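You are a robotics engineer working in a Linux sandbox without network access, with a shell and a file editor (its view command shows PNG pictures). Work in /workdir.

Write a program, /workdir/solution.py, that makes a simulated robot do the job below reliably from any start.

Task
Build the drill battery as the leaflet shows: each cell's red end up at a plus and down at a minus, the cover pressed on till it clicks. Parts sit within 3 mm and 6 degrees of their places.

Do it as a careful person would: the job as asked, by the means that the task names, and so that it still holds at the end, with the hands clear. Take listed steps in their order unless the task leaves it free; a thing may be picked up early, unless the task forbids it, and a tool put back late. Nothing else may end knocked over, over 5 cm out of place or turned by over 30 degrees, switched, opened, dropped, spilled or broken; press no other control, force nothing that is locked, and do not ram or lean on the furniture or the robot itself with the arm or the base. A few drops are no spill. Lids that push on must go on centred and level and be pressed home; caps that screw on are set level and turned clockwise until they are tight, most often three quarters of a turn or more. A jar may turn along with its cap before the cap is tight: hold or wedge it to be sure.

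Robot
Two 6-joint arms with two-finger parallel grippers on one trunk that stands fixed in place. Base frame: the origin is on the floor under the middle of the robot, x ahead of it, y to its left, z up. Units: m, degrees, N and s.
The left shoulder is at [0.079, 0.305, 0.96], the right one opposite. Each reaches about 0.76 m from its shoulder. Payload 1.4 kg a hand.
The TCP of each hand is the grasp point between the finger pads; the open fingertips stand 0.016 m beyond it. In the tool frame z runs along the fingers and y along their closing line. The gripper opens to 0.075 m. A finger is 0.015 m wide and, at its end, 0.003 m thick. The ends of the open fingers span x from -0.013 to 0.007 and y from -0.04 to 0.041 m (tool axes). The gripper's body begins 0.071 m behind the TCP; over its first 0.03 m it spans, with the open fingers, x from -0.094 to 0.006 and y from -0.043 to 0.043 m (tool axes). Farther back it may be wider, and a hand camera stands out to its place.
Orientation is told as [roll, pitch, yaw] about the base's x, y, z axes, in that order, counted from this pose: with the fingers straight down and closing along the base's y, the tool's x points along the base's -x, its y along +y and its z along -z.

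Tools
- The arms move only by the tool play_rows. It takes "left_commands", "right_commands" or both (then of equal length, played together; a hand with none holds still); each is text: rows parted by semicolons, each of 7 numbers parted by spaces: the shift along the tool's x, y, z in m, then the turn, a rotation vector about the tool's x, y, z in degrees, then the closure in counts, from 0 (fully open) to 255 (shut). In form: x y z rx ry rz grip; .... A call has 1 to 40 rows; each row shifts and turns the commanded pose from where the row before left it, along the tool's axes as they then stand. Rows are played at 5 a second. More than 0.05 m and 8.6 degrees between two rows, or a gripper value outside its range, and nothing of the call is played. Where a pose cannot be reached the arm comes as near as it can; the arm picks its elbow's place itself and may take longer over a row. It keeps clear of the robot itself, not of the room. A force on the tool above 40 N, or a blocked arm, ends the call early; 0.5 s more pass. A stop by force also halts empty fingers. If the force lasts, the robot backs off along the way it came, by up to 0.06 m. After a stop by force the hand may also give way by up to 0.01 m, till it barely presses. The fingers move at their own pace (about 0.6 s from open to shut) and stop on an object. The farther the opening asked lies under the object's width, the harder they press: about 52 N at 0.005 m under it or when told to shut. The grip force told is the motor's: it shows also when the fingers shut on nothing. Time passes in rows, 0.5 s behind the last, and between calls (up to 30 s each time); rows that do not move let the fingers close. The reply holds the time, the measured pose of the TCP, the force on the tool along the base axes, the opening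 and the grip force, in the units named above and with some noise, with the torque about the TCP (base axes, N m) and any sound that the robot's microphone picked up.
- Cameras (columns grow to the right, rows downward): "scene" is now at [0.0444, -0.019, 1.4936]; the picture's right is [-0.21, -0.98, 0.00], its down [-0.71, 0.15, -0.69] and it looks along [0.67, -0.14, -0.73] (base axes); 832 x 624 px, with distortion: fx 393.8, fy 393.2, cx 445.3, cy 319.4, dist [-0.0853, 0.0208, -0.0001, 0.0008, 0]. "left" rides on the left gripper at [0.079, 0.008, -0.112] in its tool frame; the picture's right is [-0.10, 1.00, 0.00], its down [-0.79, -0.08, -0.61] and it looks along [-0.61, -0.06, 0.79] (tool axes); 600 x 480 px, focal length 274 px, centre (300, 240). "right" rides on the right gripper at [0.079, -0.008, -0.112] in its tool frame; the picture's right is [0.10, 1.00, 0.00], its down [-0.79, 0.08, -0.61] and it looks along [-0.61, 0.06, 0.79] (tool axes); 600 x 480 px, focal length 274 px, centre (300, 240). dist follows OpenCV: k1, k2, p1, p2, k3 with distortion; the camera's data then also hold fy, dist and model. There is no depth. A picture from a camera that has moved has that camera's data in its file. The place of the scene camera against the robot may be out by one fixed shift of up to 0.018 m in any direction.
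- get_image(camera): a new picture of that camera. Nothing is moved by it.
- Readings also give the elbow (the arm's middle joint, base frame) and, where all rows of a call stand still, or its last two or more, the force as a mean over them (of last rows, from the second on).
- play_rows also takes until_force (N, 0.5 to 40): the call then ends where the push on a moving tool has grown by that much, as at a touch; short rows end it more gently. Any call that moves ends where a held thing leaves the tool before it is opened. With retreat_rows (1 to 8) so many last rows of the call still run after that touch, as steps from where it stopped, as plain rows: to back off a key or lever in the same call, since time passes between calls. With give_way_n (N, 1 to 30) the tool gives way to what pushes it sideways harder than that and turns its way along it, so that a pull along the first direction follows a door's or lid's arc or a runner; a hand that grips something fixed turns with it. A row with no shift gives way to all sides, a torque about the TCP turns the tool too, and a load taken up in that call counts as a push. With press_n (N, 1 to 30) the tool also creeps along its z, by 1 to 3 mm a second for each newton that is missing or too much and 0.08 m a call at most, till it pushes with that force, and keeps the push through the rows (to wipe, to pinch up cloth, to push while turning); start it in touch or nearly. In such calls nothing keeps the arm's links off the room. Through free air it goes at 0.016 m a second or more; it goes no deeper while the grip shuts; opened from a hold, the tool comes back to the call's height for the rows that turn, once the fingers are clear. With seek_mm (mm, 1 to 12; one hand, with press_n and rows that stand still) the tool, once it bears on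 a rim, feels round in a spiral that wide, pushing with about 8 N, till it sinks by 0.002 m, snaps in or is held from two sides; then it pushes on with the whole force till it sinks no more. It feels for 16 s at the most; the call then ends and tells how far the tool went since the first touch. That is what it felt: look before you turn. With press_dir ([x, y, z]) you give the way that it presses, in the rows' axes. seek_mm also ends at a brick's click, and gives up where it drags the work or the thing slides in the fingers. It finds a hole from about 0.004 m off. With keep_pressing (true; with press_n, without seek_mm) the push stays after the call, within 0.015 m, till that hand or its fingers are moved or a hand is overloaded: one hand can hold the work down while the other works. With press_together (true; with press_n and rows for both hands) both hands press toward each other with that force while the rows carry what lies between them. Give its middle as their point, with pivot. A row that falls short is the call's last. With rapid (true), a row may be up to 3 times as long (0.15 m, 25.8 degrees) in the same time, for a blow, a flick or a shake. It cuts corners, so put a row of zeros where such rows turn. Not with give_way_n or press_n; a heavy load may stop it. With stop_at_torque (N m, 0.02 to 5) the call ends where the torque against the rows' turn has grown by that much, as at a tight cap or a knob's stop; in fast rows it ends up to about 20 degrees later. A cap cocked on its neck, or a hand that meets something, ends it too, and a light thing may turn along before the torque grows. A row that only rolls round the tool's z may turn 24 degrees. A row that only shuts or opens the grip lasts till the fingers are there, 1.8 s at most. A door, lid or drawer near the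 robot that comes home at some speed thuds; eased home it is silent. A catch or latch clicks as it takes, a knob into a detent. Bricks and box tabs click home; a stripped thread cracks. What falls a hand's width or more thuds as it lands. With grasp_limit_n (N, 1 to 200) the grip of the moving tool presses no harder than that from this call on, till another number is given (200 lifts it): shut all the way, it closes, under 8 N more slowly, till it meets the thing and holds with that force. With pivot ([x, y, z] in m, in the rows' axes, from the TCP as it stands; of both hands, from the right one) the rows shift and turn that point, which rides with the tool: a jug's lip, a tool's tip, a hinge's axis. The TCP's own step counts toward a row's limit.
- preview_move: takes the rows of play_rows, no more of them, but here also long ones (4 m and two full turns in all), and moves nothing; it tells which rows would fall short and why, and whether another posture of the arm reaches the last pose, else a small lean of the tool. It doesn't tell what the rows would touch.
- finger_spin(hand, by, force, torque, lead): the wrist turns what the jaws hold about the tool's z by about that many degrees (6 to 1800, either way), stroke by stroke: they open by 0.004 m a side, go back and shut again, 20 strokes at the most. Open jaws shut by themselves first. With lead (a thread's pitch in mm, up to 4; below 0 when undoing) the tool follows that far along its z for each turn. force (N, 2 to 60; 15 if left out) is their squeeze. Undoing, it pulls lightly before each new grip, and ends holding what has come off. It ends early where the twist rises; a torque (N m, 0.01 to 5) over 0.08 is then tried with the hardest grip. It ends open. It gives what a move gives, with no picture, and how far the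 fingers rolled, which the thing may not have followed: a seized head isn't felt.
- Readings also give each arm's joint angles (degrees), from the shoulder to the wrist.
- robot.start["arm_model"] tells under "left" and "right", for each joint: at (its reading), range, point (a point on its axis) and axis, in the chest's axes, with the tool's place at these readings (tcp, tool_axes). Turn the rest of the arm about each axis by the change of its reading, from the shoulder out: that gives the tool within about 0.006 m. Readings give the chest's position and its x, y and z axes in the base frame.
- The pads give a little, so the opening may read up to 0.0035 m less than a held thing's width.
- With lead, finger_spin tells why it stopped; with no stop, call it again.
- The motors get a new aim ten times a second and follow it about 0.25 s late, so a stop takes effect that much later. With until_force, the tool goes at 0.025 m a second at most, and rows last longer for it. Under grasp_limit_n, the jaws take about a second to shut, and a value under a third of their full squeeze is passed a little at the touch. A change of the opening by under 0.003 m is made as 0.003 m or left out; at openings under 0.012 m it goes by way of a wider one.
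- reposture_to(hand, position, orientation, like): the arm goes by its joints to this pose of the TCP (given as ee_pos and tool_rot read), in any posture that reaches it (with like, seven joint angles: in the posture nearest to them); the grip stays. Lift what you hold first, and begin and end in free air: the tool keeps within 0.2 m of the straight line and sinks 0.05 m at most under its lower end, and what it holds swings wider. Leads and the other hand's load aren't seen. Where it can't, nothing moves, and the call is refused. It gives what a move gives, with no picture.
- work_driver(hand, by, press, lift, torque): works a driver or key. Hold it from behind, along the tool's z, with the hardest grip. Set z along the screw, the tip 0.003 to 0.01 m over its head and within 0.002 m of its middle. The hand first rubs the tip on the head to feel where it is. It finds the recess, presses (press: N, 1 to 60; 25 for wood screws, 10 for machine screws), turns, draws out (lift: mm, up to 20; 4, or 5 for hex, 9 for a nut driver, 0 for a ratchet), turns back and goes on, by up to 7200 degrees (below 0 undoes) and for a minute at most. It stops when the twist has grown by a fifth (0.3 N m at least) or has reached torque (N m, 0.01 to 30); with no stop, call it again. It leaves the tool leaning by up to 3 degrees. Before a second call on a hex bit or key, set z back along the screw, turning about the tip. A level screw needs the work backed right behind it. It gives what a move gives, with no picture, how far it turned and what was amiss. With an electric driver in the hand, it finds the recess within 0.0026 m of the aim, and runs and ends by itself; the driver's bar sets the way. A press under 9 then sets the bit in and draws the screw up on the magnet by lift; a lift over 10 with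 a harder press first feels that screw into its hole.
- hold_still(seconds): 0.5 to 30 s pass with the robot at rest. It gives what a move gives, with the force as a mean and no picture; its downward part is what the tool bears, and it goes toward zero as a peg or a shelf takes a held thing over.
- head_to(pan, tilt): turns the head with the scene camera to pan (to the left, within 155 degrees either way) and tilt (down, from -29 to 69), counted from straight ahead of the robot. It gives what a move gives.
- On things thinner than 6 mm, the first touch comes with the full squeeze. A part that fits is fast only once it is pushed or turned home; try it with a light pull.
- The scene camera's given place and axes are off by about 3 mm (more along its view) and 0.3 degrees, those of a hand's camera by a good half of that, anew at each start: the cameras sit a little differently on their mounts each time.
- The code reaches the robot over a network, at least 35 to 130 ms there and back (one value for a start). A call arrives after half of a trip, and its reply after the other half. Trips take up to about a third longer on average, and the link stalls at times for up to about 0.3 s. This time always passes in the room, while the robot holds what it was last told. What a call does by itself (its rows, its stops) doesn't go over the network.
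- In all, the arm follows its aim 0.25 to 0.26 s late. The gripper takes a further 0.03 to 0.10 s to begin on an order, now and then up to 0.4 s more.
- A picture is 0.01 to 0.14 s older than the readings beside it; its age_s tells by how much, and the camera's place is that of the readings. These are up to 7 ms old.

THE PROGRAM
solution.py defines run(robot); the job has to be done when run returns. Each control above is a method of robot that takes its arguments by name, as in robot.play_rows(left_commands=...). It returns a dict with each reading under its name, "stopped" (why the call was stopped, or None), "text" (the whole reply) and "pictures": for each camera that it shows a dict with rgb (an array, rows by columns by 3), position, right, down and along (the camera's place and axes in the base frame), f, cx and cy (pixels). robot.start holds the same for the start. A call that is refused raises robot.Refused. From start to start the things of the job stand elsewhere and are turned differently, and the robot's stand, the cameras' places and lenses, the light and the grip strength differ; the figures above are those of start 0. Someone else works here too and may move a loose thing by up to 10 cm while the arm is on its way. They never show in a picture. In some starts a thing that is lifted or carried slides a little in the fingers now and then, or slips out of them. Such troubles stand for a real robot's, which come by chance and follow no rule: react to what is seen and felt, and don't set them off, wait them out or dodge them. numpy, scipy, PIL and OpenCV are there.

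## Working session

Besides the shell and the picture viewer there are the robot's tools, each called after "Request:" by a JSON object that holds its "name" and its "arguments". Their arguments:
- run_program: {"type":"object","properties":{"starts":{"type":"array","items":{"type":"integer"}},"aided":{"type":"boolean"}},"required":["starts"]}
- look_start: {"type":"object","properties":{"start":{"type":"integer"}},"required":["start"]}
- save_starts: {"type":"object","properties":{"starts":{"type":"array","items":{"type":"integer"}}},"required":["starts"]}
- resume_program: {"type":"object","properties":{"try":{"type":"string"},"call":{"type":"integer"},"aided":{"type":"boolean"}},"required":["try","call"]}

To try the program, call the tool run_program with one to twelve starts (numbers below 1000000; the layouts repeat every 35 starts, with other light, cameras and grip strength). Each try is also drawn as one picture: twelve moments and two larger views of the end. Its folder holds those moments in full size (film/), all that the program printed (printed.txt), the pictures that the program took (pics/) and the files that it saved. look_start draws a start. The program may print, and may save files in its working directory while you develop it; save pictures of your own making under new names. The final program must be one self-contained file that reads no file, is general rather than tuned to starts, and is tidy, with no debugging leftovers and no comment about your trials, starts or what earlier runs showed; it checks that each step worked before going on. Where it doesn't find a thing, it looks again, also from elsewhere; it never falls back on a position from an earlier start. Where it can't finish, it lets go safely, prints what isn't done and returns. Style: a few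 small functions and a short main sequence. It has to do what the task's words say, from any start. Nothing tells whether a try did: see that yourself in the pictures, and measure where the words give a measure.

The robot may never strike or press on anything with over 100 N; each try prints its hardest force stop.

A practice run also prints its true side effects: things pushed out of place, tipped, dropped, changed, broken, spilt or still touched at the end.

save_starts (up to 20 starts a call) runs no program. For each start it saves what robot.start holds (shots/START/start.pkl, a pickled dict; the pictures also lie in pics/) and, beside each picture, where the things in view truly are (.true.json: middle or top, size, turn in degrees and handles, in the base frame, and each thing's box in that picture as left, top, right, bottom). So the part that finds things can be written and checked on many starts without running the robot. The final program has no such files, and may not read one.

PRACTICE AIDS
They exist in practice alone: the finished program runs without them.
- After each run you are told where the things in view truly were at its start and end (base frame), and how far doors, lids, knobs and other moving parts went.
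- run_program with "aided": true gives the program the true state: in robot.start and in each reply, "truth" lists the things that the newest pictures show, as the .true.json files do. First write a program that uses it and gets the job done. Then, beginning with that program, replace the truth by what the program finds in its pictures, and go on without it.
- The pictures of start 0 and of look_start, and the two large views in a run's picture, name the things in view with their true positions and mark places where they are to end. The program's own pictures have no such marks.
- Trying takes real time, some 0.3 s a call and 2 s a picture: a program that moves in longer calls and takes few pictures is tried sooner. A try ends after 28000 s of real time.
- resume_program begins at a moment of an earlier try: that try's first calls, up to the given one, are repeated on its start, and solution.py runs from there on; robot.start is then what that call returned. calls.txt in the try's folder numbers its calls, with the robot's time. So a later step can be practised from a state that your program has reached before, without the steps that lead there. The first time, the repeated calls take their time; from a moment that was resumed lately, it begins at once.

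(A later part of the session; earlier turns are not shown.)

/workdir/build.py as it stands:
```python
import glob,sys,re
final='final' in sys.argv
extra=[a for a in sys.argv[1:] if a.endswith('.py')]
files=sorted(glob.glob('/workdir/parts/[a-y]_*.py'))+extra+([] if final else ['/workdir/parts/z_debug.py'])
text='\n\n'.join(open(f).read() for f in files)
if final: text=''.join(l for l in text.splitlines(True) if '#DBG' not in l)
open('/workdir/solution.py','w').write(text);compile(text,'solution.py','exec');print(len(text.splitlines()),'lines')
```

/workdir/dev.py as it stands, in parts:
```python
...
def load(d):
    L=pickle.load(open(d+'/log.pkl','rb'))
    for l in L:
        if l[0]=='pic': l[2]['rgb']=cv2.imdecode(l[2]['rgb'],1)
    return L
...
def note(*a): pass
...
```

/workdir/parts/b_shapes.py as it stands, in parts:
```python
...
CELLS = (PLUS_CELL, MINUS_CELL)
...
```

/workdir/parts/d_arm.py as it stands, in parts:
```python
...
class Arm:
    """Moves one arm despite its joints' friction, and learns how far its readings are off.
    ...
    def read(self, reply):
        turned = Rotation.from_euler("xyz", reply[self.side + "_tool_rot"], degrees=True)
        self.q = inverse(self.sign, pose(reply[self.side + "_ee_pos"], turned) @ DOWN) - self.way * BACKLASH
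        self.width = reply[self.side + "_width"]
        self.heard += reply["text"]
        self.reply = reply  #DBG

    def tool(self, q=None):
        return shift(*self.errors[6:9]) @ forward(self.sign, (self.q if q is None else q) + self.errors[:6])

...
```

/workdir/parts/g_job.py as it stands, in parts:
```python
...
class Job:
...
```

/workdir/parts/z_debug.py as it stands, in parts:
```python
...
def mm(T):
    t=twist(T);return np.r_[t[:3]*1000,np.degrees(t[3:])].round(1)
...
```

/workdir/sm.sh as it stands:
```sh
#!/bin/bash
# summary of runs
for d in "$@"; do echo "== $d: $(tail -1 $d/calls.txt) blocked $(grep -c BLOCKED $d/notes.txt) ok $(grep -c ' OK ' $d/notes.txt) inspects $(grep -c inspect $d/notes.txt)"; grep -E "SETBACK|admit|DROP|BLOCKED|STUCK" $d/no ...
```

Request:
{"name": "run_program", "arguments": {"starts": [35,37,39,42,43,47]}}

```text
start 35: the program ran to its end; ended at 646 s after 366 calls; force stops 0; side effects: none; picture: runs/024_start35/film.png
truly, at the start (base frame, m): battery case middle [0.506, -0.099, 0.771], turned 85.0 degrees; battery cell middle [0.534, 0.181, 0.765], turned 86.0 degrees; battery cell middle [0.53, 0.126, 0.765], turned 86.0 degrees; battery cell middle [0.527, 0.071, 0.765], turned 86.0 degrees; battery cell middle [0.53, 0.261, 0.761], turned -23.0 degrees; battery cell middle [0.656, 0.057, 0.761], turned 54.0 degrees; battery cell middle [0.555, -0.353, 0.765], turned 99.0 degrees; battery cell middle [0.563, -0.407, 0.765], turned 99.0 degrees; battery cell middle [0.615, -0.343, 0.765], turned 99.0 degrees; battery cell middle [0.623, -0.398, 0.765], turned 99.0 degrees; link board middle [0.425, 0.192, 0.765], turned 65.0 degrees; battery cover middle [0.451, -0.348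, 0.77], turned 85.0 degrees; small grindstone middle [0.49, 0.625, 0.748], turned -90.0 degrees; hand crank middle [0.59, 0.561, 0.79], turned 90.0 degrees; cell block middle [0.56, 0.124, 0.748], turned -94.0 degrees; cell block middle [0.593, -0.402, 0.748], turned -81.0 degrees
truly, at the end (base frame, m): battery case middle [0.505, -0.1, 0.771], turned 85.0 degrees; battery cell middle [0.488, -0.149, 0.768], turned 165.0 degrees; battery cell middle [0.491, -0.123, 0.768], turned -173.0 degrees; battery cell middle [0.493, -0.099, 0.768], turned -151.0 degrees; battery cell middle [0.498, -0.049, 0.768], turned 173.0 degrees; battery cell middle [0.495, -0.074, 0.768], turned -171.0 degrees; link board middle [0.506, -0.099, 0.815], turned 85.0 degrees; battery cover middle [0.505, -0.1, 0.796], turned 85.0 degrees; punch box middle [0.33, -0.69, 0.748], turned -4.0 degrees; small grindstone middle [0.49, 0.625, 0.748], turned -90.0 degrees; brown mailer left inner wall middle [0.348, -0.792, 0.741], turned to -0.0 degrees (shut 90.0, open 0.0); hand crank middle [0.59, 0.561, 0.79], turned 90.0 degrees
truly, parts that move: brown mailer left inner wall turns from 90 (shut) to 0 (open) degrees: -0 at the start, -0 to -0 on the way, -0 at the end

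start 37: the program ran to its end; ended at 645 s after 361 calls; force stops 0; side effects: none; picture: runs/024_start37/film.png
truly, at the start (base frame, m): battery case middle [0.536, 0.049, 0.771], turned -137.0 degrees; battery cell middle [0.421, 0.313, 0.761], turned 40.0 degrees; battery cell middle [0.482, 0.23, 0.765], turned 92.0 degrees; battery cell middle [0.484, 0.175, 0.765], turned 92.0 degrees; battery cell middle [0.613, 0.296, 0.761], turned -95.0 degrees; battery cell middle [0.6, 0.205, 0.761], turned 1.0 degrees; battery cell middle [0.475, -0.205, 0.765], turned 90.0 degrees; battery cell middle [0.423, -0.265, 0.761], turned -76.0 degrees; battery cell middle [0.475, -0.315, 0.765], turned 90.0 degrees; battery cell middle [0.535, -0.205, 0.765], turned 90.0 degrees; link board middle [0.373, 0.088, 0.765], turned 99.0 degrees; battery cover middle [0.373, -0.137, 0.77], turned 120.0 degrees; cell block middle [0.505, -0.26, 0.748], turned -90.0 degrees; hand crank middle [0.54, 0.661, 0.79], turned 90.0 degrees; cell block middle [0.512, 0.23, 0.748], turned -88.0 degrees; small grindstone middle [0.44, 0.725, 0.748], turned -90.0 degrees
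truly, at the end (base frame, m): battery case middle [0.463, -0.04, 0.771], turned 104.0 degrees; battery cell middle [0.446, -0.019, 0.768], turned -39.0 degrees; battery cell middle [0.439, 0.005, 0.768], turned 14.0 degrees; battery cell middle [0.469, -0.013, 0.768], turned 76.0 degrees; battery cell middle [0.463, 0.011, 0.768], turned -127.0 degrees; battery cell middle [0.476, -0.037, 0.768], turned -15.0 degrees; battery cell middle [0.452, -0.044, 0.768], turned -177.0 degrees; battery cell middle [0.458, -0.068, 0.768], turned 26.0 degrees; battery cell middle [0.464, -0.092, 0.768], turned 41.0 degrees; battery cell middle [0.482, -0.062, 0.768], turned 137.0 degrees; battery cell middle [0.488, -0.086, 0.768], turned 69.0 degrees; link board middle [0.463, -0.041, 0.815], turned 104.0 degrees; battery cover middle [0.463, -0.04, 0.796], turned 105.0 degrees; punch box middle [0.28, -0.59, 0.748], turned -4.0 degrees; brown mailer left inner wall middle [0.298, -0.692, 0.741], turned to -0.0 degrees (shut 90.0, open 0.0); brown mailer left wall top middle [0.298, -0.724, 0.741], turned to -0.0 degrees (shut 90.0, open 0.0)
truly, parts that move: brown mailer left inner wall turns from 90 (shut) to 0 (open) degrees: -0 at the start, -0 to -0 on the way, -0 at the end; brown mailer left wall top turns from 90 (shut) to 0 (open) degrees: -0 at the start, -0 to -0 on the way, -0 at the end; brown mailer left outer wall turns from 90 (shut) to 0 (open) degrees: -0 at the start, -0 to -0 on the way, -0 at the end

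start 39: the program ran to its end; ended at 574 s after 334 calls; force stops 0; side effects: none; picture: runs/024_start39/film.png
truly, at the start (base frame, m): battery case middle [0.431, -0.091, 0.771], turned -26.0 degrees; battery cell middle [0.449, 0.268, 0.761], turned 51.0 degrees; battery cell middle [0.467, 0.15, 0.765], turned 93.0 degrees; battery cell middle [0.47, 0.095, 0.765], turned 93.0 degrees; battery cell middle [0.626, 0.243, 0.761], turned 130.0 degrees; battery cell middle [0.676, 0.195, 0.761], turned 67.0 degrees; battery cell middle [0.499, -0.338, 0.765], turned 85.0 degrees; battery cell middle [0.494, -0.393, 0.765], turned 85.0 degrees; battery cell middle [0.489, -0.448, 0.765], turned 85.0 degrees; battery cell middle [0.559, -0.344, 0.765], turned 85.0 degrees; battery cell middle [0.554, -0.398, 0.765], turned 85.0 degrees; link board middle [0.354, 0.186, 0.765], turned 109.0 degrees; battery cover middle [0.374, -0.279, 0.77], turned -96.0 degrees; punch box middle [0.28, -0.69, 0.748], turned -4.0 degrees; small grindstone middle [0.44, 0.625, 0.748], turned -90.0 degrees; brown mailer left inner wall middle [0.298, -0.792, 0.741], turned to -0.0 degrees (shut 90.0, open 0.0)
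truly, at the end (base frame, m): battery case middle [0.429, -0.09, 0.771], turned -26.0 degrees; battery cell middle [0.412, -0.068, 0.768], turned 27.0 degrees; battery cell middle [0.39, -0.057, 0.767], turned 88.0 degrees; battery cell middle [0.457, -0.09, 0.769], turned 75.0 degrees; battery cell middle [0.434, -0.079, 0.769], turned 56.0 degrees; battery cell middle [0.479, -0.101, 0.77], turned 60.0 degrees; link board middle [0.427, -0.09, 0.815], turned -26.0 degrees; battery cover middle [0.428, -0.09, 0.796], turned -26.0 degrees; punch box middle [0.28, -0.69, 0.748], turned -4.0 degrees; small grindstone middle [0.44, 0.625, 0.748], turned -90.0 degrees; hand crank middle [0.54, 0.561, 0.79], turned 90.0 degrees; brown mailer left inner wall middle [0.298, -0.792, 0.741], turned to -0.0 degrees (shut 90.0, open 0.0); cell block middle [0.523, -0.396, 0.748], turned -95.0 degrees; tool rest middle [0.54, 0.642, 0.786], turned -90.0 degrees; brown mailer left wall top middle [0.298, -0.824, 0.741], turned to -0.0 degrees (shut 90.0, open 0.0); spacer pillar middle [0.54, 0.695, 0.79], turned -90.0 degrees
truly, parts that move: brown mailer left inner wall turns from 90 (shut) to 0 (open) degrees: -0 at the start, -0 to -0 on the way, -0 at the end; brown mailer left wall top turns from 90 (shut) to 0 (open) degrees: -0 at the start, -0 to -0 on the way, -0 at the end

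start 42: the program ran to its end; ended at 633 s after 368 calls; force stops 0; side effects: none; picture: runs/024_start42/film.png
truly, at the start (base frame, m): battery case middle [0.491, 0.067, 0.771], turned -70.0 degrees; battery cell middle [0.43, 0.373, 0.761], turned 160.0 degrees; battery cell middle [0.425, 0.28, 0.765], turned 90.0 degrees; battery cell middle [0.425, 0.225, 0.765], turned 90.0 degrees; battery cell middle [0.668, 0.305, 0.761], turned 25.0 degrees; battery cell middle [0.567, 0.286, 0.761], turned -163.0 degrees; battery cell middle [0.411, -0.206, 0.765], turned 98.0 degrees; battery cell middle [0.419, -0.26, 0.765], turned 98.0 degrees; battery cell middle [0.426, -0.315, 0.765], turned 98.0 degrees; battery cell middle [0.47, -0.198, 0.765], turned 98.0 degrees; battery cell middle [0.566, -0.219, 0.761], turned -58.0 degrees; link board middle [0.33, 0.172, 0.765], turned 111.0 degrees; battery cover middle [0.318, -0.158, 0.77], turned -81.0 degrees; cell block middle [0.448, -0.256, 0.748], turned -82.0 degrees; cell block middle [0.455, 0.28, 0.748], turned -90.0 degrees; hand crank middle [0.49, 0.711, 0.79], turned 90.0 degrees
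truly, at the end (base frame, m): battery case middle [0.436, -0.026, 0.771], turned 0.0 degrees; battery cell middle [0.486, -0.013, 0.768], turned 75.0 degrees; battery cell middle [0.386, -0.014, 0.768], turned 127.0 degrees; battery cell middle [0.41, -0.014, 0.768], turned 102.0 degrees; battery cell middle [0.436, -0.013, 0.768], turned 99.0 degrees; battery cell middle [0.461, -0.013, 0.768], turned -94.0 degrees; link board middle [0.436, -0.026, 0.815], turned 0.0 degrees; battery cover middle [0.436, -0.026, 0.796], turned 0.0 degrees; punch box middle [0.23, -0.54, 0.748], turned -4.0 degrees; brown mailer left inner wall middle [0.248, -0.642, 0.741], turned to -0.0 degrees (shut 90.0, open 0.0); brown mailer left wall top middle [0.248, -0.674, 0.741], turned to -0.0 degrees (shut 90.0, open 0.0); brown mailer left outer wall middle [0.248, -0.707, 0.741], turned to -0.0 degrees (shut 90.0, open 0.0); brown mailer left front ear middle [0.173, -0.72, 0.741], turned to -0.0 degrees (shut 90.0, open 0.0); brown mailer left back ear middle [0.323, -0.72, 0.741], turned to 0.0 degrees (shut 90.0, open 0.0); brown mailer left lid wing middle [0.4, -0.727, 0.741], turned to 0.0 degrees (shut 90.0, open 0.0); cell block middle [0.454, 0.28, 0.748], turned -90.0 degrees
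truly, parts that move: brown mailer left inner wall turns from 90 (shut) to 0 (open) degrees: -0 at the start, -0 to -0 on the way, -0 at the end; brown mailer left wall top turns from 90 (shut) to 0 (open) degrees: -0 at the start, -0 to -0 on the way, -0 at the end; brown mailer left outer wall turns from 90 (shut) to 0 (open) degrees: -0 at the start, -0 to -0 on the way, -0 at the end; brown mailer left front ear turns from 90 (shut) to 0 (open) degrees: -0 at the start, -0 to -0 on the way, -0 at the end; brown mailer left back ear turns from 90 (shut) to 0 (open) degrees: 0 at the start, 0 to 0 on the way, 0 at the end; brown mailer left lid wing turns from 90 (shut) to 0 (open) degrees: 0 at the start, 0 to 0 on the way, 0 at the end

start 43: the program ran to its end; ended at 582 s after 346 calls; force stops 0; side effects: none; picture: runs/024_start43/film.png
truly, at the start (base frame, m): battery case middle [0.447, -0.089, 0.771], turned -128.0 degrees; battery cell middle [0.35, 0.235, 0.761], turned -70.0 degrees; battery cell middle [0.475, 0.13, 0.765], turned 90.0 degrees; battery cell middle [0.475, 0.075, 0.765], turned 90.0 degrees; battery cell middle [0.615, 0.192, 0.761], turned -98.0 degrees; battery cell middle [0.588, 0.132, 0.761], turned -177.0 degrees; battery cell middle [0.454, -0.296, 0.765], turned 89.0 degrees; battery cell middle [0.453, -0.351, 0.765], turned 89.0 degrees; battery cell middle [0.452, -0.406, 0.765], turned 89.0 degrees; battery cell middle [0.514, -0.297, 0.765], turned 89.0 degrees; battery cell middle [0.603, -0.345, 0.761], turned -71.0 degrees; link board middle [0.365, 0.084, 0.765], turned -81.0 degrees; battery cover middle [0.373, -0.357, 0.77], turned -93.0 degrees; cell block middle [0.483, -0.351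, 0.748], turned -91.0 degrees; hand crank middle [0.54, 0.561, 0.79], turned 90.0 degrees; small grindstone middle [0.44, 0.625, 0.748], turned -90.0 degrees
truly, at the end (base frame, m): battery case middle [0.469, -0.057, 0.771], turned -78.0 degrees; battery cell middle [0.457, -0.059, 0.768], turned -102.0 degrees; battery cell middle [0.471, -0.006, 0.768], turned 68.0 degrees; battery cell middle [0.462, -0.085, 0.768], turned 104.0 degrees; battery cell middle [0.467, -0.108, 0.768], turned -116.0 degrees; battery cell middle [0.476, -0.03, 0.768], turned 119.0 degrees; battery cell middle [0.482, -0.055, 0.768], turned -164.0 degrees; battery cell middle [0.487, -0.079, 0.768], turned 54.0 degrees; battery cell middle [0.492, -0.104, 0.768], turned -154.0 degrees; battery cell middle [0.452, -0.035, 0.768], turned 146.0 degrees; battery cell middle [0.447, -0.011, 0.768], turned -10.0 degrees; link board middle [0.469, -0.057, 0.815], turned -78.0 degrees; battery cover middle [0.469, -0.057, 0.796], turned -78.0 degrees; punch box middle [0.28, -0.69, 0.748], turned -4.0 degrees; small grindstone middle [0.44, 0.625, 0.748], turned -90.0 degrees; cell block middle [0.483, -0.351, 0.748], turned -91.0 degrees

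start 47: the program ran to its end; ended at 577 s after 362 calls; force stops 0; side effects: none; picture: runs/024_start47/film.png
truly, at the start (base frame, m): battery case middle [0.446, -0.071, 0.771], turned -13.0 degrees; battery cell middle [0.44, 0.308, 0.761], turned -37.0 degrees; battery cell middle [0.467, 0.173, 0.765], turned 94.0 degrees; battery cell middle [0.471, 0.118, 0.765], turned 94.0 degrees; battery cell middle [0.371, 0.309, 0.761], turned 40.0 degrees; battery cell middle [0.639, 0.181, 0.761], turned -122.0 degrees; battery cell middle [0.465, -0.303, 0.765], turned 89.0 degrees; battery cell middle [0.464, -0.358, 0.765], turned 89.0 degrees; battery cell middle [0.463, -0.413, 0.765], turned 89.0 degrees; battery cell middle [0.525, -0.305, 0.765], turned 89.0 degrees; battery cell middle [0.511, -0.242, 0.761], turned -16.0 degrees; link board middle [0.381, 0.157, 0.765], turned -78.0 degrees; battery cover middle [0.355, -0.233, 0.77], turned 90.0 degrees; cell block middle [0.494, -0.359, 0.748], turned -91.0 degrees; cell block middle [0.497, 0.175, 0.748], turned -86.0 degrees; small grindstone middle [0.44, 0.675, 0.748], turned -90.0 degrees
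truly, at the end (base frame, m): battery case middle [0.489, -0.096, 0.771], turned 0.0 degrees; battery cell middle [0.439, -0.108, 0.768], turned -111.0 degrees; battery cell middle [0.463, -0.108, 0.768], turned 64.0 degrees; battery cell middle [0.514, -0.108, 0.768], turned 96.0 degrees; battery cell middle [0.539, -0.109, 0.768], turned 28.0 degrees; battery cell middle [0.489, -0.108, 0.768], turned -152.0 degrees; battery cell middle [0.439, -0.082, 0.768], turned 124.0 degrees; battery cell middle [0.464, -0.083, 0.768], turned 103.0 degrees; battery cell middle [0.489, -0.083, 0.768], turned 109.0 degrees; battery cell middle [0.513, -0.083, 0.768], turned -15.0 degrees; link board middle [0.489, -0.095, 0.815], turned 0.0 degrees; battery cover middle [0.489, -0.096, 0.796], turned 0.0 degrees; punch box middle [0.28, -0.64, 0.748], turned -4.0 degrees; brown mailer left inner wall middle [0.298, -0.742, 0.741], turned to -0.0 degrees (shut 90.0, open 0.0); small grindstone middle [0.44, 0.675, 0.748], turned -90.0 degrees; brown mailer left wall top middle [0.298, -0.774, 0.741], turned to -0.0 degrees (shut 90.0, open 0.0)
truly, parts that move: brown mailer left outer wall turns from 90 (shut) to 0 (open) degrees: -0 at the start, -0 to -0 on the way, -0 at the end; brown mailer left inner wall turns from 90 (shut) to 0 (open) degrees: -0 at the start, -0 to -0 on the way, -0 at the end; brown mailer left wall top turns from 90 (shut) to 0 (open) degrees: -0 at the start, -0 to -0 on the way, -0 at the end
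```

```bash
cd /workdir; N=20 ./sm.sh runs/024_*; grep -h "push" runs/024_*/notes.txt | cut -c1-140; grep -h -i "snap\|click" runs/024_*/notes.txt | cut -c1-200
```

```text
== runs/024_start35: 366 646.3 s play_rows blocked 0 ok 24 inspects 12
[24 61] SETBACK the right arm stopped in row 12 (right hand): the held thing left the tool; the commanded pose is now the measured one
[250 428] SETBACK the left arm stopped in row 6 (left hand): the held thing left the tool; the commanded pose is now the measured one
== runs/024_start37: 361 645.2 s play_rows blocked 1 ok 21 inspects 12
[298 510] SETBACK the fingers missed the link board
[353 604] edge 0.0394 BLOCKED [ 1.5  0.9 38.7 -0.  -0.   0.4] [2.3, 1.6, 9.0]
== runs/024_start39: 334 574.0 s play_rows blocked 0 ok 24 inspects 12
== runs/024_start42: 368 632.6 s play_rows blocked 2 ok 23 inspects 12
[129 227] edge 0.0258 BLOCKED [-1.6  0.6 23.1  0.1  0.1  2.8] [-0.2, -0.2, 4.9]
[130 246] felt STUCK [ 1.3  2.8 -1.5  1.6 -5.   2.8]
[130 246] SETBACK the cell with its red end up does not go in
[356 607] edge 0.0394 BLOCKED [-0.3 -0.7 39.7 -0.7 -0.5  0.1] [5.0, 2.8, 11.4]
== runs/024_start43: 346 581.9 s play_rows blocked 0 ok 24 inspects 12
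== runs/024_start47: 362 577.1 s play_rows blocked 0 ok 24 inspects 12
[362 633] push 16 [0.5 1.1 0.1 1.4 0.6 0.2] [-2.6, -1.5, -1.2] [0.19, -0.3, 0.01]
[355 626] push 16 [ 2.5  0.1  2.8 -4.6 -0.6  0.6] [-2.4, -1.5, -0.2] [-0.03, 0.12, -0.04]
[356 629] push 24 [ 2.4 -1.5  1.5 -4.8 -0.3  0.7] [1.2, 0.2, 0.4] [-0.03, 0.22, -0.02]
[357 632] push 31 [ 1.6 -2.7 -1.1 -5.1  0.2  0.7] [-0.3, -0.3, 5.1] [-0.19, 0.29, -0.08]
[330 561] push 16 [-0.   0.8  1.  -0.2 -0.3 -0.4] [-2.8, -2.2, -1.9] [0.13, 0.11, 0.05]
[364 620] push 16 [-0.1  1.4  0.6 -0.3  0.  -0. ] [-3.0, -1.6, -0.8] [0.23, -0.24, 0.06]
[342 567] push 16 [ 0.4  0.7  0.8 -0.7 -0.1 -0. ] [-2.8, -1.1, -0.1] [-0.05, -0.28, -0.05]
[357 562] push 16 [-1.3  1.7  1.4 -0.4  1.2  0.2] [-3.8, -2.0, 0.0] [-0.01, -0.37, -0.06]
[358 565] push 24 [-2.2  0.9 -0.4 -0.5  1.3  0.2] [-6.2, -1.1, -1.1] [0.03, -0.7, -0.13]
[362 633] TEXT None ['heard: snap']
[357 632] TEXT stopped in row 8 (right hand): the arm was blocked; the commanded pose is now the measured one ['heard: snap', 'stops so far: 1', 'stopped in row 8 (right hand): the arm was blocked; th
[330 561] TEXT None ['heard: snap']
[364 620] TEXT None ['heard: snap']
[342 567] TEXT None ['heard: snap']
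[358 565] TEXT None ['heard: snap']
```

View /workdir/runs/024_start39/film.png

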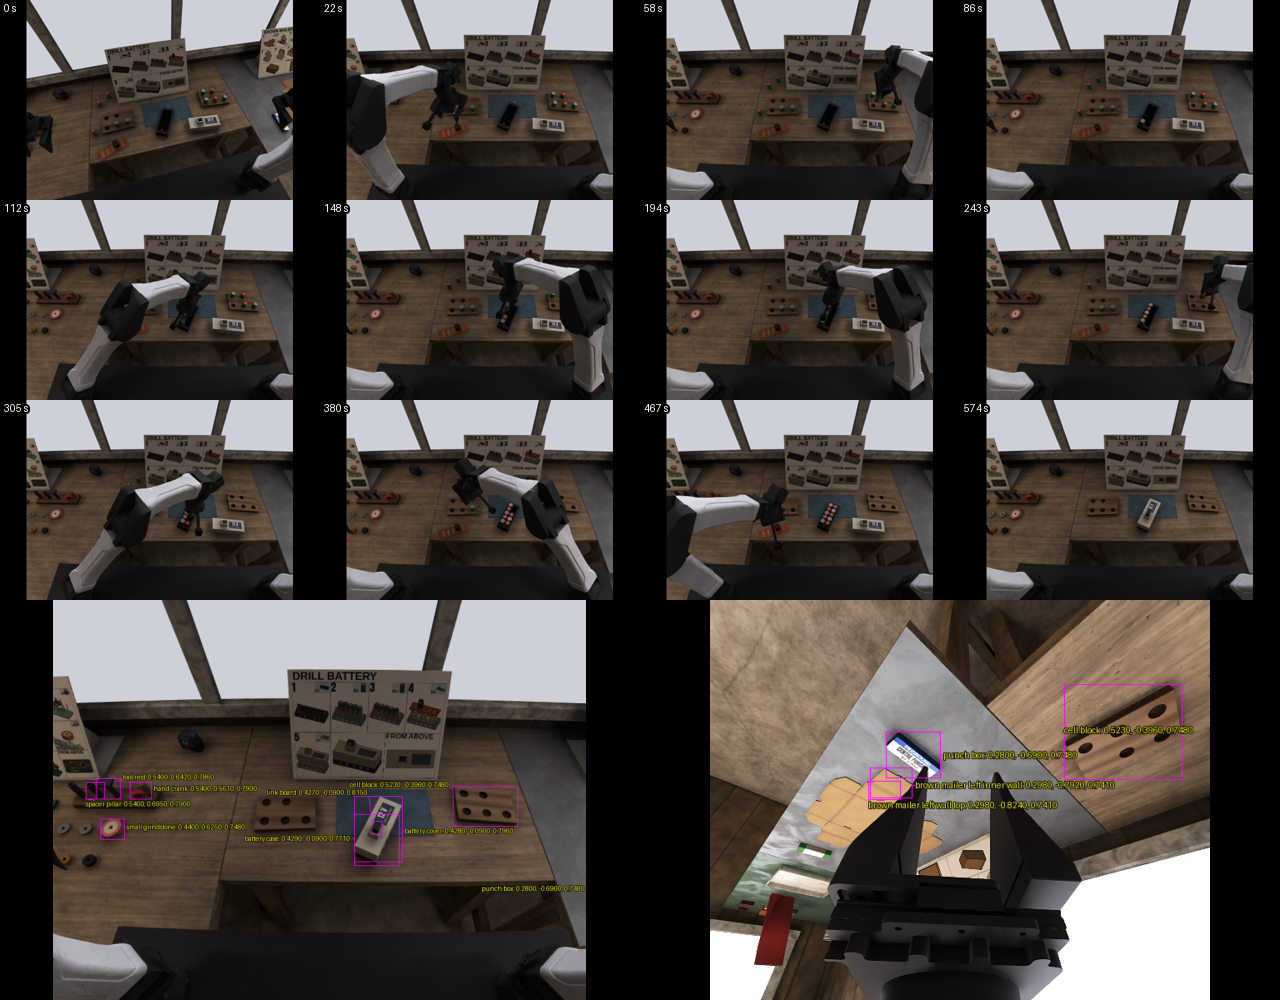

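```bash
cd /workdir && awk -F'[][ ]' '$2>=340' runs/024_start37/notes.txt | cut -c1-330; echo; awk -F'[][ ]' '$2>=345 && $2<=364' runs/024_start42/notes.txt | grep -v "rough" | cut -c1-330;  cat runs/0{16,17,18,20,23,24}_*/notes.txt | grep " edge " | awk '{print $4,$5}' | sort | uniq -c
```

```text
[341 587] held cover 0.86 [ 0.  0. -0.  0. -0.  0.]
[341 587] rough 0.87
[341 587] sight case 0.72 [ 1.3  0.6 -0.2  0.   0.4 -0. ]
[341 587] travel right arch 0 gap 0.011 [30. 38. 70. 54. 95. 19.]
[343 591] held cover 0.85 [-0.  0.  0. -0. -0.  0.]
[343 591] sight case 0.63 [ 0.5  0.2  0.1 -0.  -0.1  0.1]
[345 594] held cover 0.87 [-0.   0.1  0.   0.1  0.  -0. ]
[345 594] sight case 0.63 [ 0.3  0.3 -0.3 -0.  -0.   0. ]
[345 594] aim [-0.9  2.8  0.4  0.6  0.2 -0.1]
[349 598] held cover 0.86 [ 0.  0. -0.  0.  0. -0.]
[349 598] sight case 0.64 [-1.2 -1.1  0.7 -0.1 -0.  -0.3]
[349 598] aim [ 1.4  0.4  0.7  0.  -0.3  0.8]
[351 601] held cover 0.86 [ 0.  0.  0.  0. -0.  0.]
[351 601] sight case 0.63 [-0.4 -0.4 -0.1 -0.1 -0.   0.1]
[351 601] aim [ 1.   0.   0.5 -0.  -0.1  0.3]
[353 604] edge 0.0394 BLOCKED [ 1.5  0.9 38.7 -0.  -0.   0.4] [2.3, 1.6, 9.0]
[354 623] TEXT stopped in row 2 (right hand): it sank and bears again, or is held from two sides; the commanded pose is now the measured one ['the right tool went since the first touch: [-0.0033, -0.0028, -0.0371]', 'stopped in row 2 (right hand): it sank and bears again, or is held from two sides; the commanded pose is now the 
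[355 626] push 16 [ 2.5  0.1  2.8 -4.6 -0.6  0.6] [-2.4, -1.5, -0.2] [-0.03, 0.12, -0.04]
[356 629] push 24 [ 2.4 -1.5  1.5 -4.8 -0.3  0.7] [1.2, 0.2, 0.4] [-0.03, 0.22, -0.02]
[357 632] TEXT stopped in row 8 (right hand): the arm was blocked; the commanded pose is now the measured one ['heard: snap', 'stops so far: 1', 'stopped in row 8 (right hand): the arm was blocked; the commanded pose is now the measured one']
[357 632] push 31 [ 1.6 -2.7 -1.1 -5.1  0.2  0.7] [-0.3, -0.3, 5.1] [-0.19, 0.29, -0.08]
[358 632] TEXT None ['stops so far: 1']
[359 634] TEXT None ['stops so far: 1']
[360 634] rough 0.88
[360 634] sight case 0.82 [ 2.4  1.4 -0.3  0.1 -0.1  0.8]
[360 634] inspect cover [0.87 0.53 0.65 0.26]
[360 634] travel right arch 10 gap 0.007 [-50.  -5. 103.  72.  90.   0.]
[361 645] TEXT None ['stops so far: 1']

[345 590] held cover 0.69 [-0.   0.  -0.1 -0.1 -0.1 -0. ]
[345 590] sight case 0.70 [ 2.7  0.5  0.3 -0.2  0.3  1. ]
[345 590] travel right arch 0 gap 0.011 [ 35.  37.  70.  65.  73. -51.]
[347 594] held cover 0.67 [ 0.  0. -0. -0. -0. -0.]
[347 594] sight case 0.49 [-0.4 -0.6 -1.7  0.1 -0.  -0.1]
[349 598] held cover 0.71 [-0. -0.  0. -0. -0. -0.]
[349 598] sight case 0.47 [-0.3  0.4  0.1  0.1 -0.   0.1]
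[349 598] aim [-1.4 -0.4 -1.4 -0.5  0.2 -0. ]
[352 601] held cover 0.69 [ 0. -0. -0.  0. -0.  0.]
[352 601] sight case 0.48 [-1.   1.6  0.5  0.1  0.   0.3]
[352 601] aim [ 0.4 -2.7 -1.6 -1.2 -0.3 -0.1]
[354 603] held cover 0.72 [ 0. -0. -0.  0. -0.  0.]
[354 603] sight case 0.49 [0.  0.3 0.  0.1 0.  0. ]
[354 603] aim [-0.3 -1.5 -1.8 -1.  -0.1  0.1]
[356 607] edge 0.0394 BLOCKED [-0.3 -0.7 39.7 -0.7 -0.5  0.1] [5.0, 2.8, 11.4]
[357 611] TEXT stopped in row 2 (right hand): it sank and bears again, or is held from two sides; the commanded pose is now the measured one ['the right tool went since the first touch: [-0.0012, -0.0005, -0.0325]', 'stopped in row 2 (right hand): it sank and bears again, or is held from two sides; the commanded pose is now the 
[359 612] held cover 0.73 [-0.   0.1  0.   0.1  0.1 -0. ]
[359 612] sight case 0.55 [ 1.4 -1.1  0.1  0.  -0.  -0.5]
[359 612] aim [-3.  -0.1 -2.5 -0.4  0.4  0.5]
[361 614] held cover 0.72 [-0.   0.  -0.   0.  -0.1 -0.1]
[361 614] sight case 0.54 [-0.5  0.  -0.2  0.  -0.   0.1]
[361 614] aim [-0.4  0.2 -2.  -0.4 -0.1 -0.1]
[363 617] edge 0.008 OK [-0.7  1.2  1.2 -0.4  0.  -0. ] [0.1, 0.8, 5.2]
[364 620] TEXT None ['heard: snap']
[364 620] push 16 [-0.1  1.4  0.6 -0.3  0.  -0. ] [-3.0, -1.6, -0.8] [0.23, -0.24, 0.06]
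     13 0.008 OK
      2 0.009 BLOCKED
     18 0.009 OK
     19 0.0258 BLOCKED
    195 0.0258 OK
     12 0.0264 OK
      5 0.0394 BLOCKED
     13 0.0394 OK
     15 0.043 BLOCKED
    203 0.043 OK
```

View /workdir/start0/pics/000_scene.png

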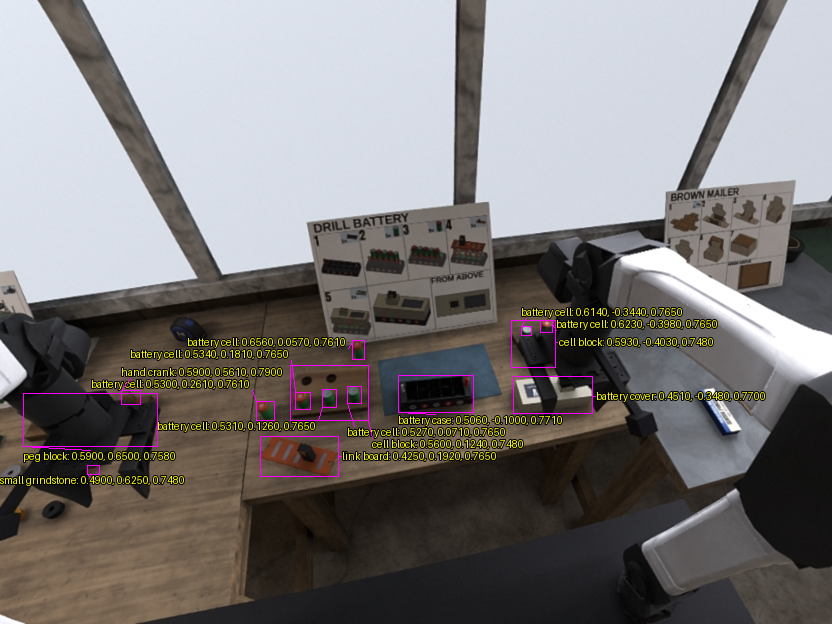

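```bash
cd /workdir && cat shots/0/pics/000_scene.true.json | head -c 1500; echo; ls shots/0 shots/0/pics start0 start0/pics
```

```text
{"time_s": 0.0, "things": [{"name": "battery case", "centre": [0.506, -0.1, 0.771], "size": [0.154, 0.06, 0.056], "yaw": 85.0, "tilt": 0, "foot_top_z": [0.743, 0.799], "box": [398, 375, 473, 412]}, {"name": "battery cell", "centre": [0.534, 0.181, 0.765], "size": [0.022, 0.022, 0.043], "yaw": 86.0, "tilt": 0, "foot_top_z": [0.744, 0.787], "box": [295, 392, 310, 409]}, {"name": "battery cell", "centre": [0.531, 0.126, 0.765], "size": [0.022, 0.022, 0.043], "yaw": 86.0, "tilt": 180, "foot_top_z": [0.744, 0.787], "box": [322, 389, 336, 407]}, {"name": "battery cell", "centre": [0.527, 0.071, 0.765], "size": [0.022, 0.022, 0.043], "yaw": 86.0, "tilt": 180, "foot_top_z": [0.744, 0.787], "box": [347, 386, 361, 403]}, {"name": "battery cell", "centre": [0.53, 0.261, 0.761], "size": [0.022, 0.022, 0.043], "yaw": -23.0, "tilt": 0, "foot_top_z": [0.74, 0.783], "box": [256, 401, 274, 420]}, {"name": "battery cell", "centre": [0.656, 0.057, 0.761], "size": [0.022, 0.022, 0.043], "yaw": 54.0, "tilt": 0, "foot_top_z": [0.74, 0.783], "box": [352, 340, 364, 359]}, {"name": "battery cell", "centre": [0.555, -0.353, 0.765], "size": [0.022, 0.022, 0.043], "yaw": 99.0, "tilt": 180, "foot_top_z": [0.744, 0.787]}, {"name": "battery cell", "centre": [0.614, -0.344, 0.765], "size": [0.022, 0.022, 0.043], "yaw": 99.0, "tilt": 180, "foot_top_z": [0.744, 0.787], "box": [521, 326, 531, 335]}, {"name": "battery cell", "centre": [0.623, -0.398, 0.765], "size": [0.022, 0.022, 0.043], "yaw": 99.0, "tilt": 0
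shots/0:
pics
start.pkl

shots/0/pics:
000_left.json
000_left.png
000_left.true.json
000_right.json
000_right.png
000_right.true.json
000_scene.json
000_scene.png
000_scene.true.json

start0:
pics

start0/pics:
000_left.json
000_left.png
000_right.json
000_right.png
000_scene.json
000_scene.png
```

```bash
cd /workdir && mkdir -p old/v20 && cp parts/* old/v20/ && cat > x_drop2.py <<'E'
_RNG=np.random.default_rng();_ST={'n':0,'armed':False}
_send=Arm.send;_lower=Job.lower
def _lower2(self,arm,seat):
    _ST['armed']=arm.load.kind in CELLS and _ST['n']<3 and _RNG.random()<0.4
    try: return _lower(self,arm,seat)
    finally: _ST['armed']=False
def _dropping(self,steps,aim,**o):
    if _ST['armed'] and self.load is not None and not o and len(steps)>=6:
        _ST['armed']=False;_ST['n']+=1
        k=len(steps)-int(_RNG.integers(3,7))
        wide=int(255*(1-(self.width+0.012)/0.075))
        rows=[" ".join("%.6f"%v for v in s)+" %d"%(wide if i>=k else 255) for i,s in enumerate(steps[:k+2])]
        self.robot.play_rows(**{self.side+"_commands":";".join(rows)})
        r=self.robot.play_rows(**{self.side+"_commands":"0 0 0 0 0 0 255;0 0 0 0 0 0 255"});self.read(r)
        note("DROP",self.load.kind.name,k,len(steps),mm(self.tool()@self.held),self.width)
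        return "dropped it"
    return _send(self,steps,aim,**o)
Arm.send=_dropping;Job.lower=_lower2
E
python build.py x_drop2.py
```

```text
1502 lines
```

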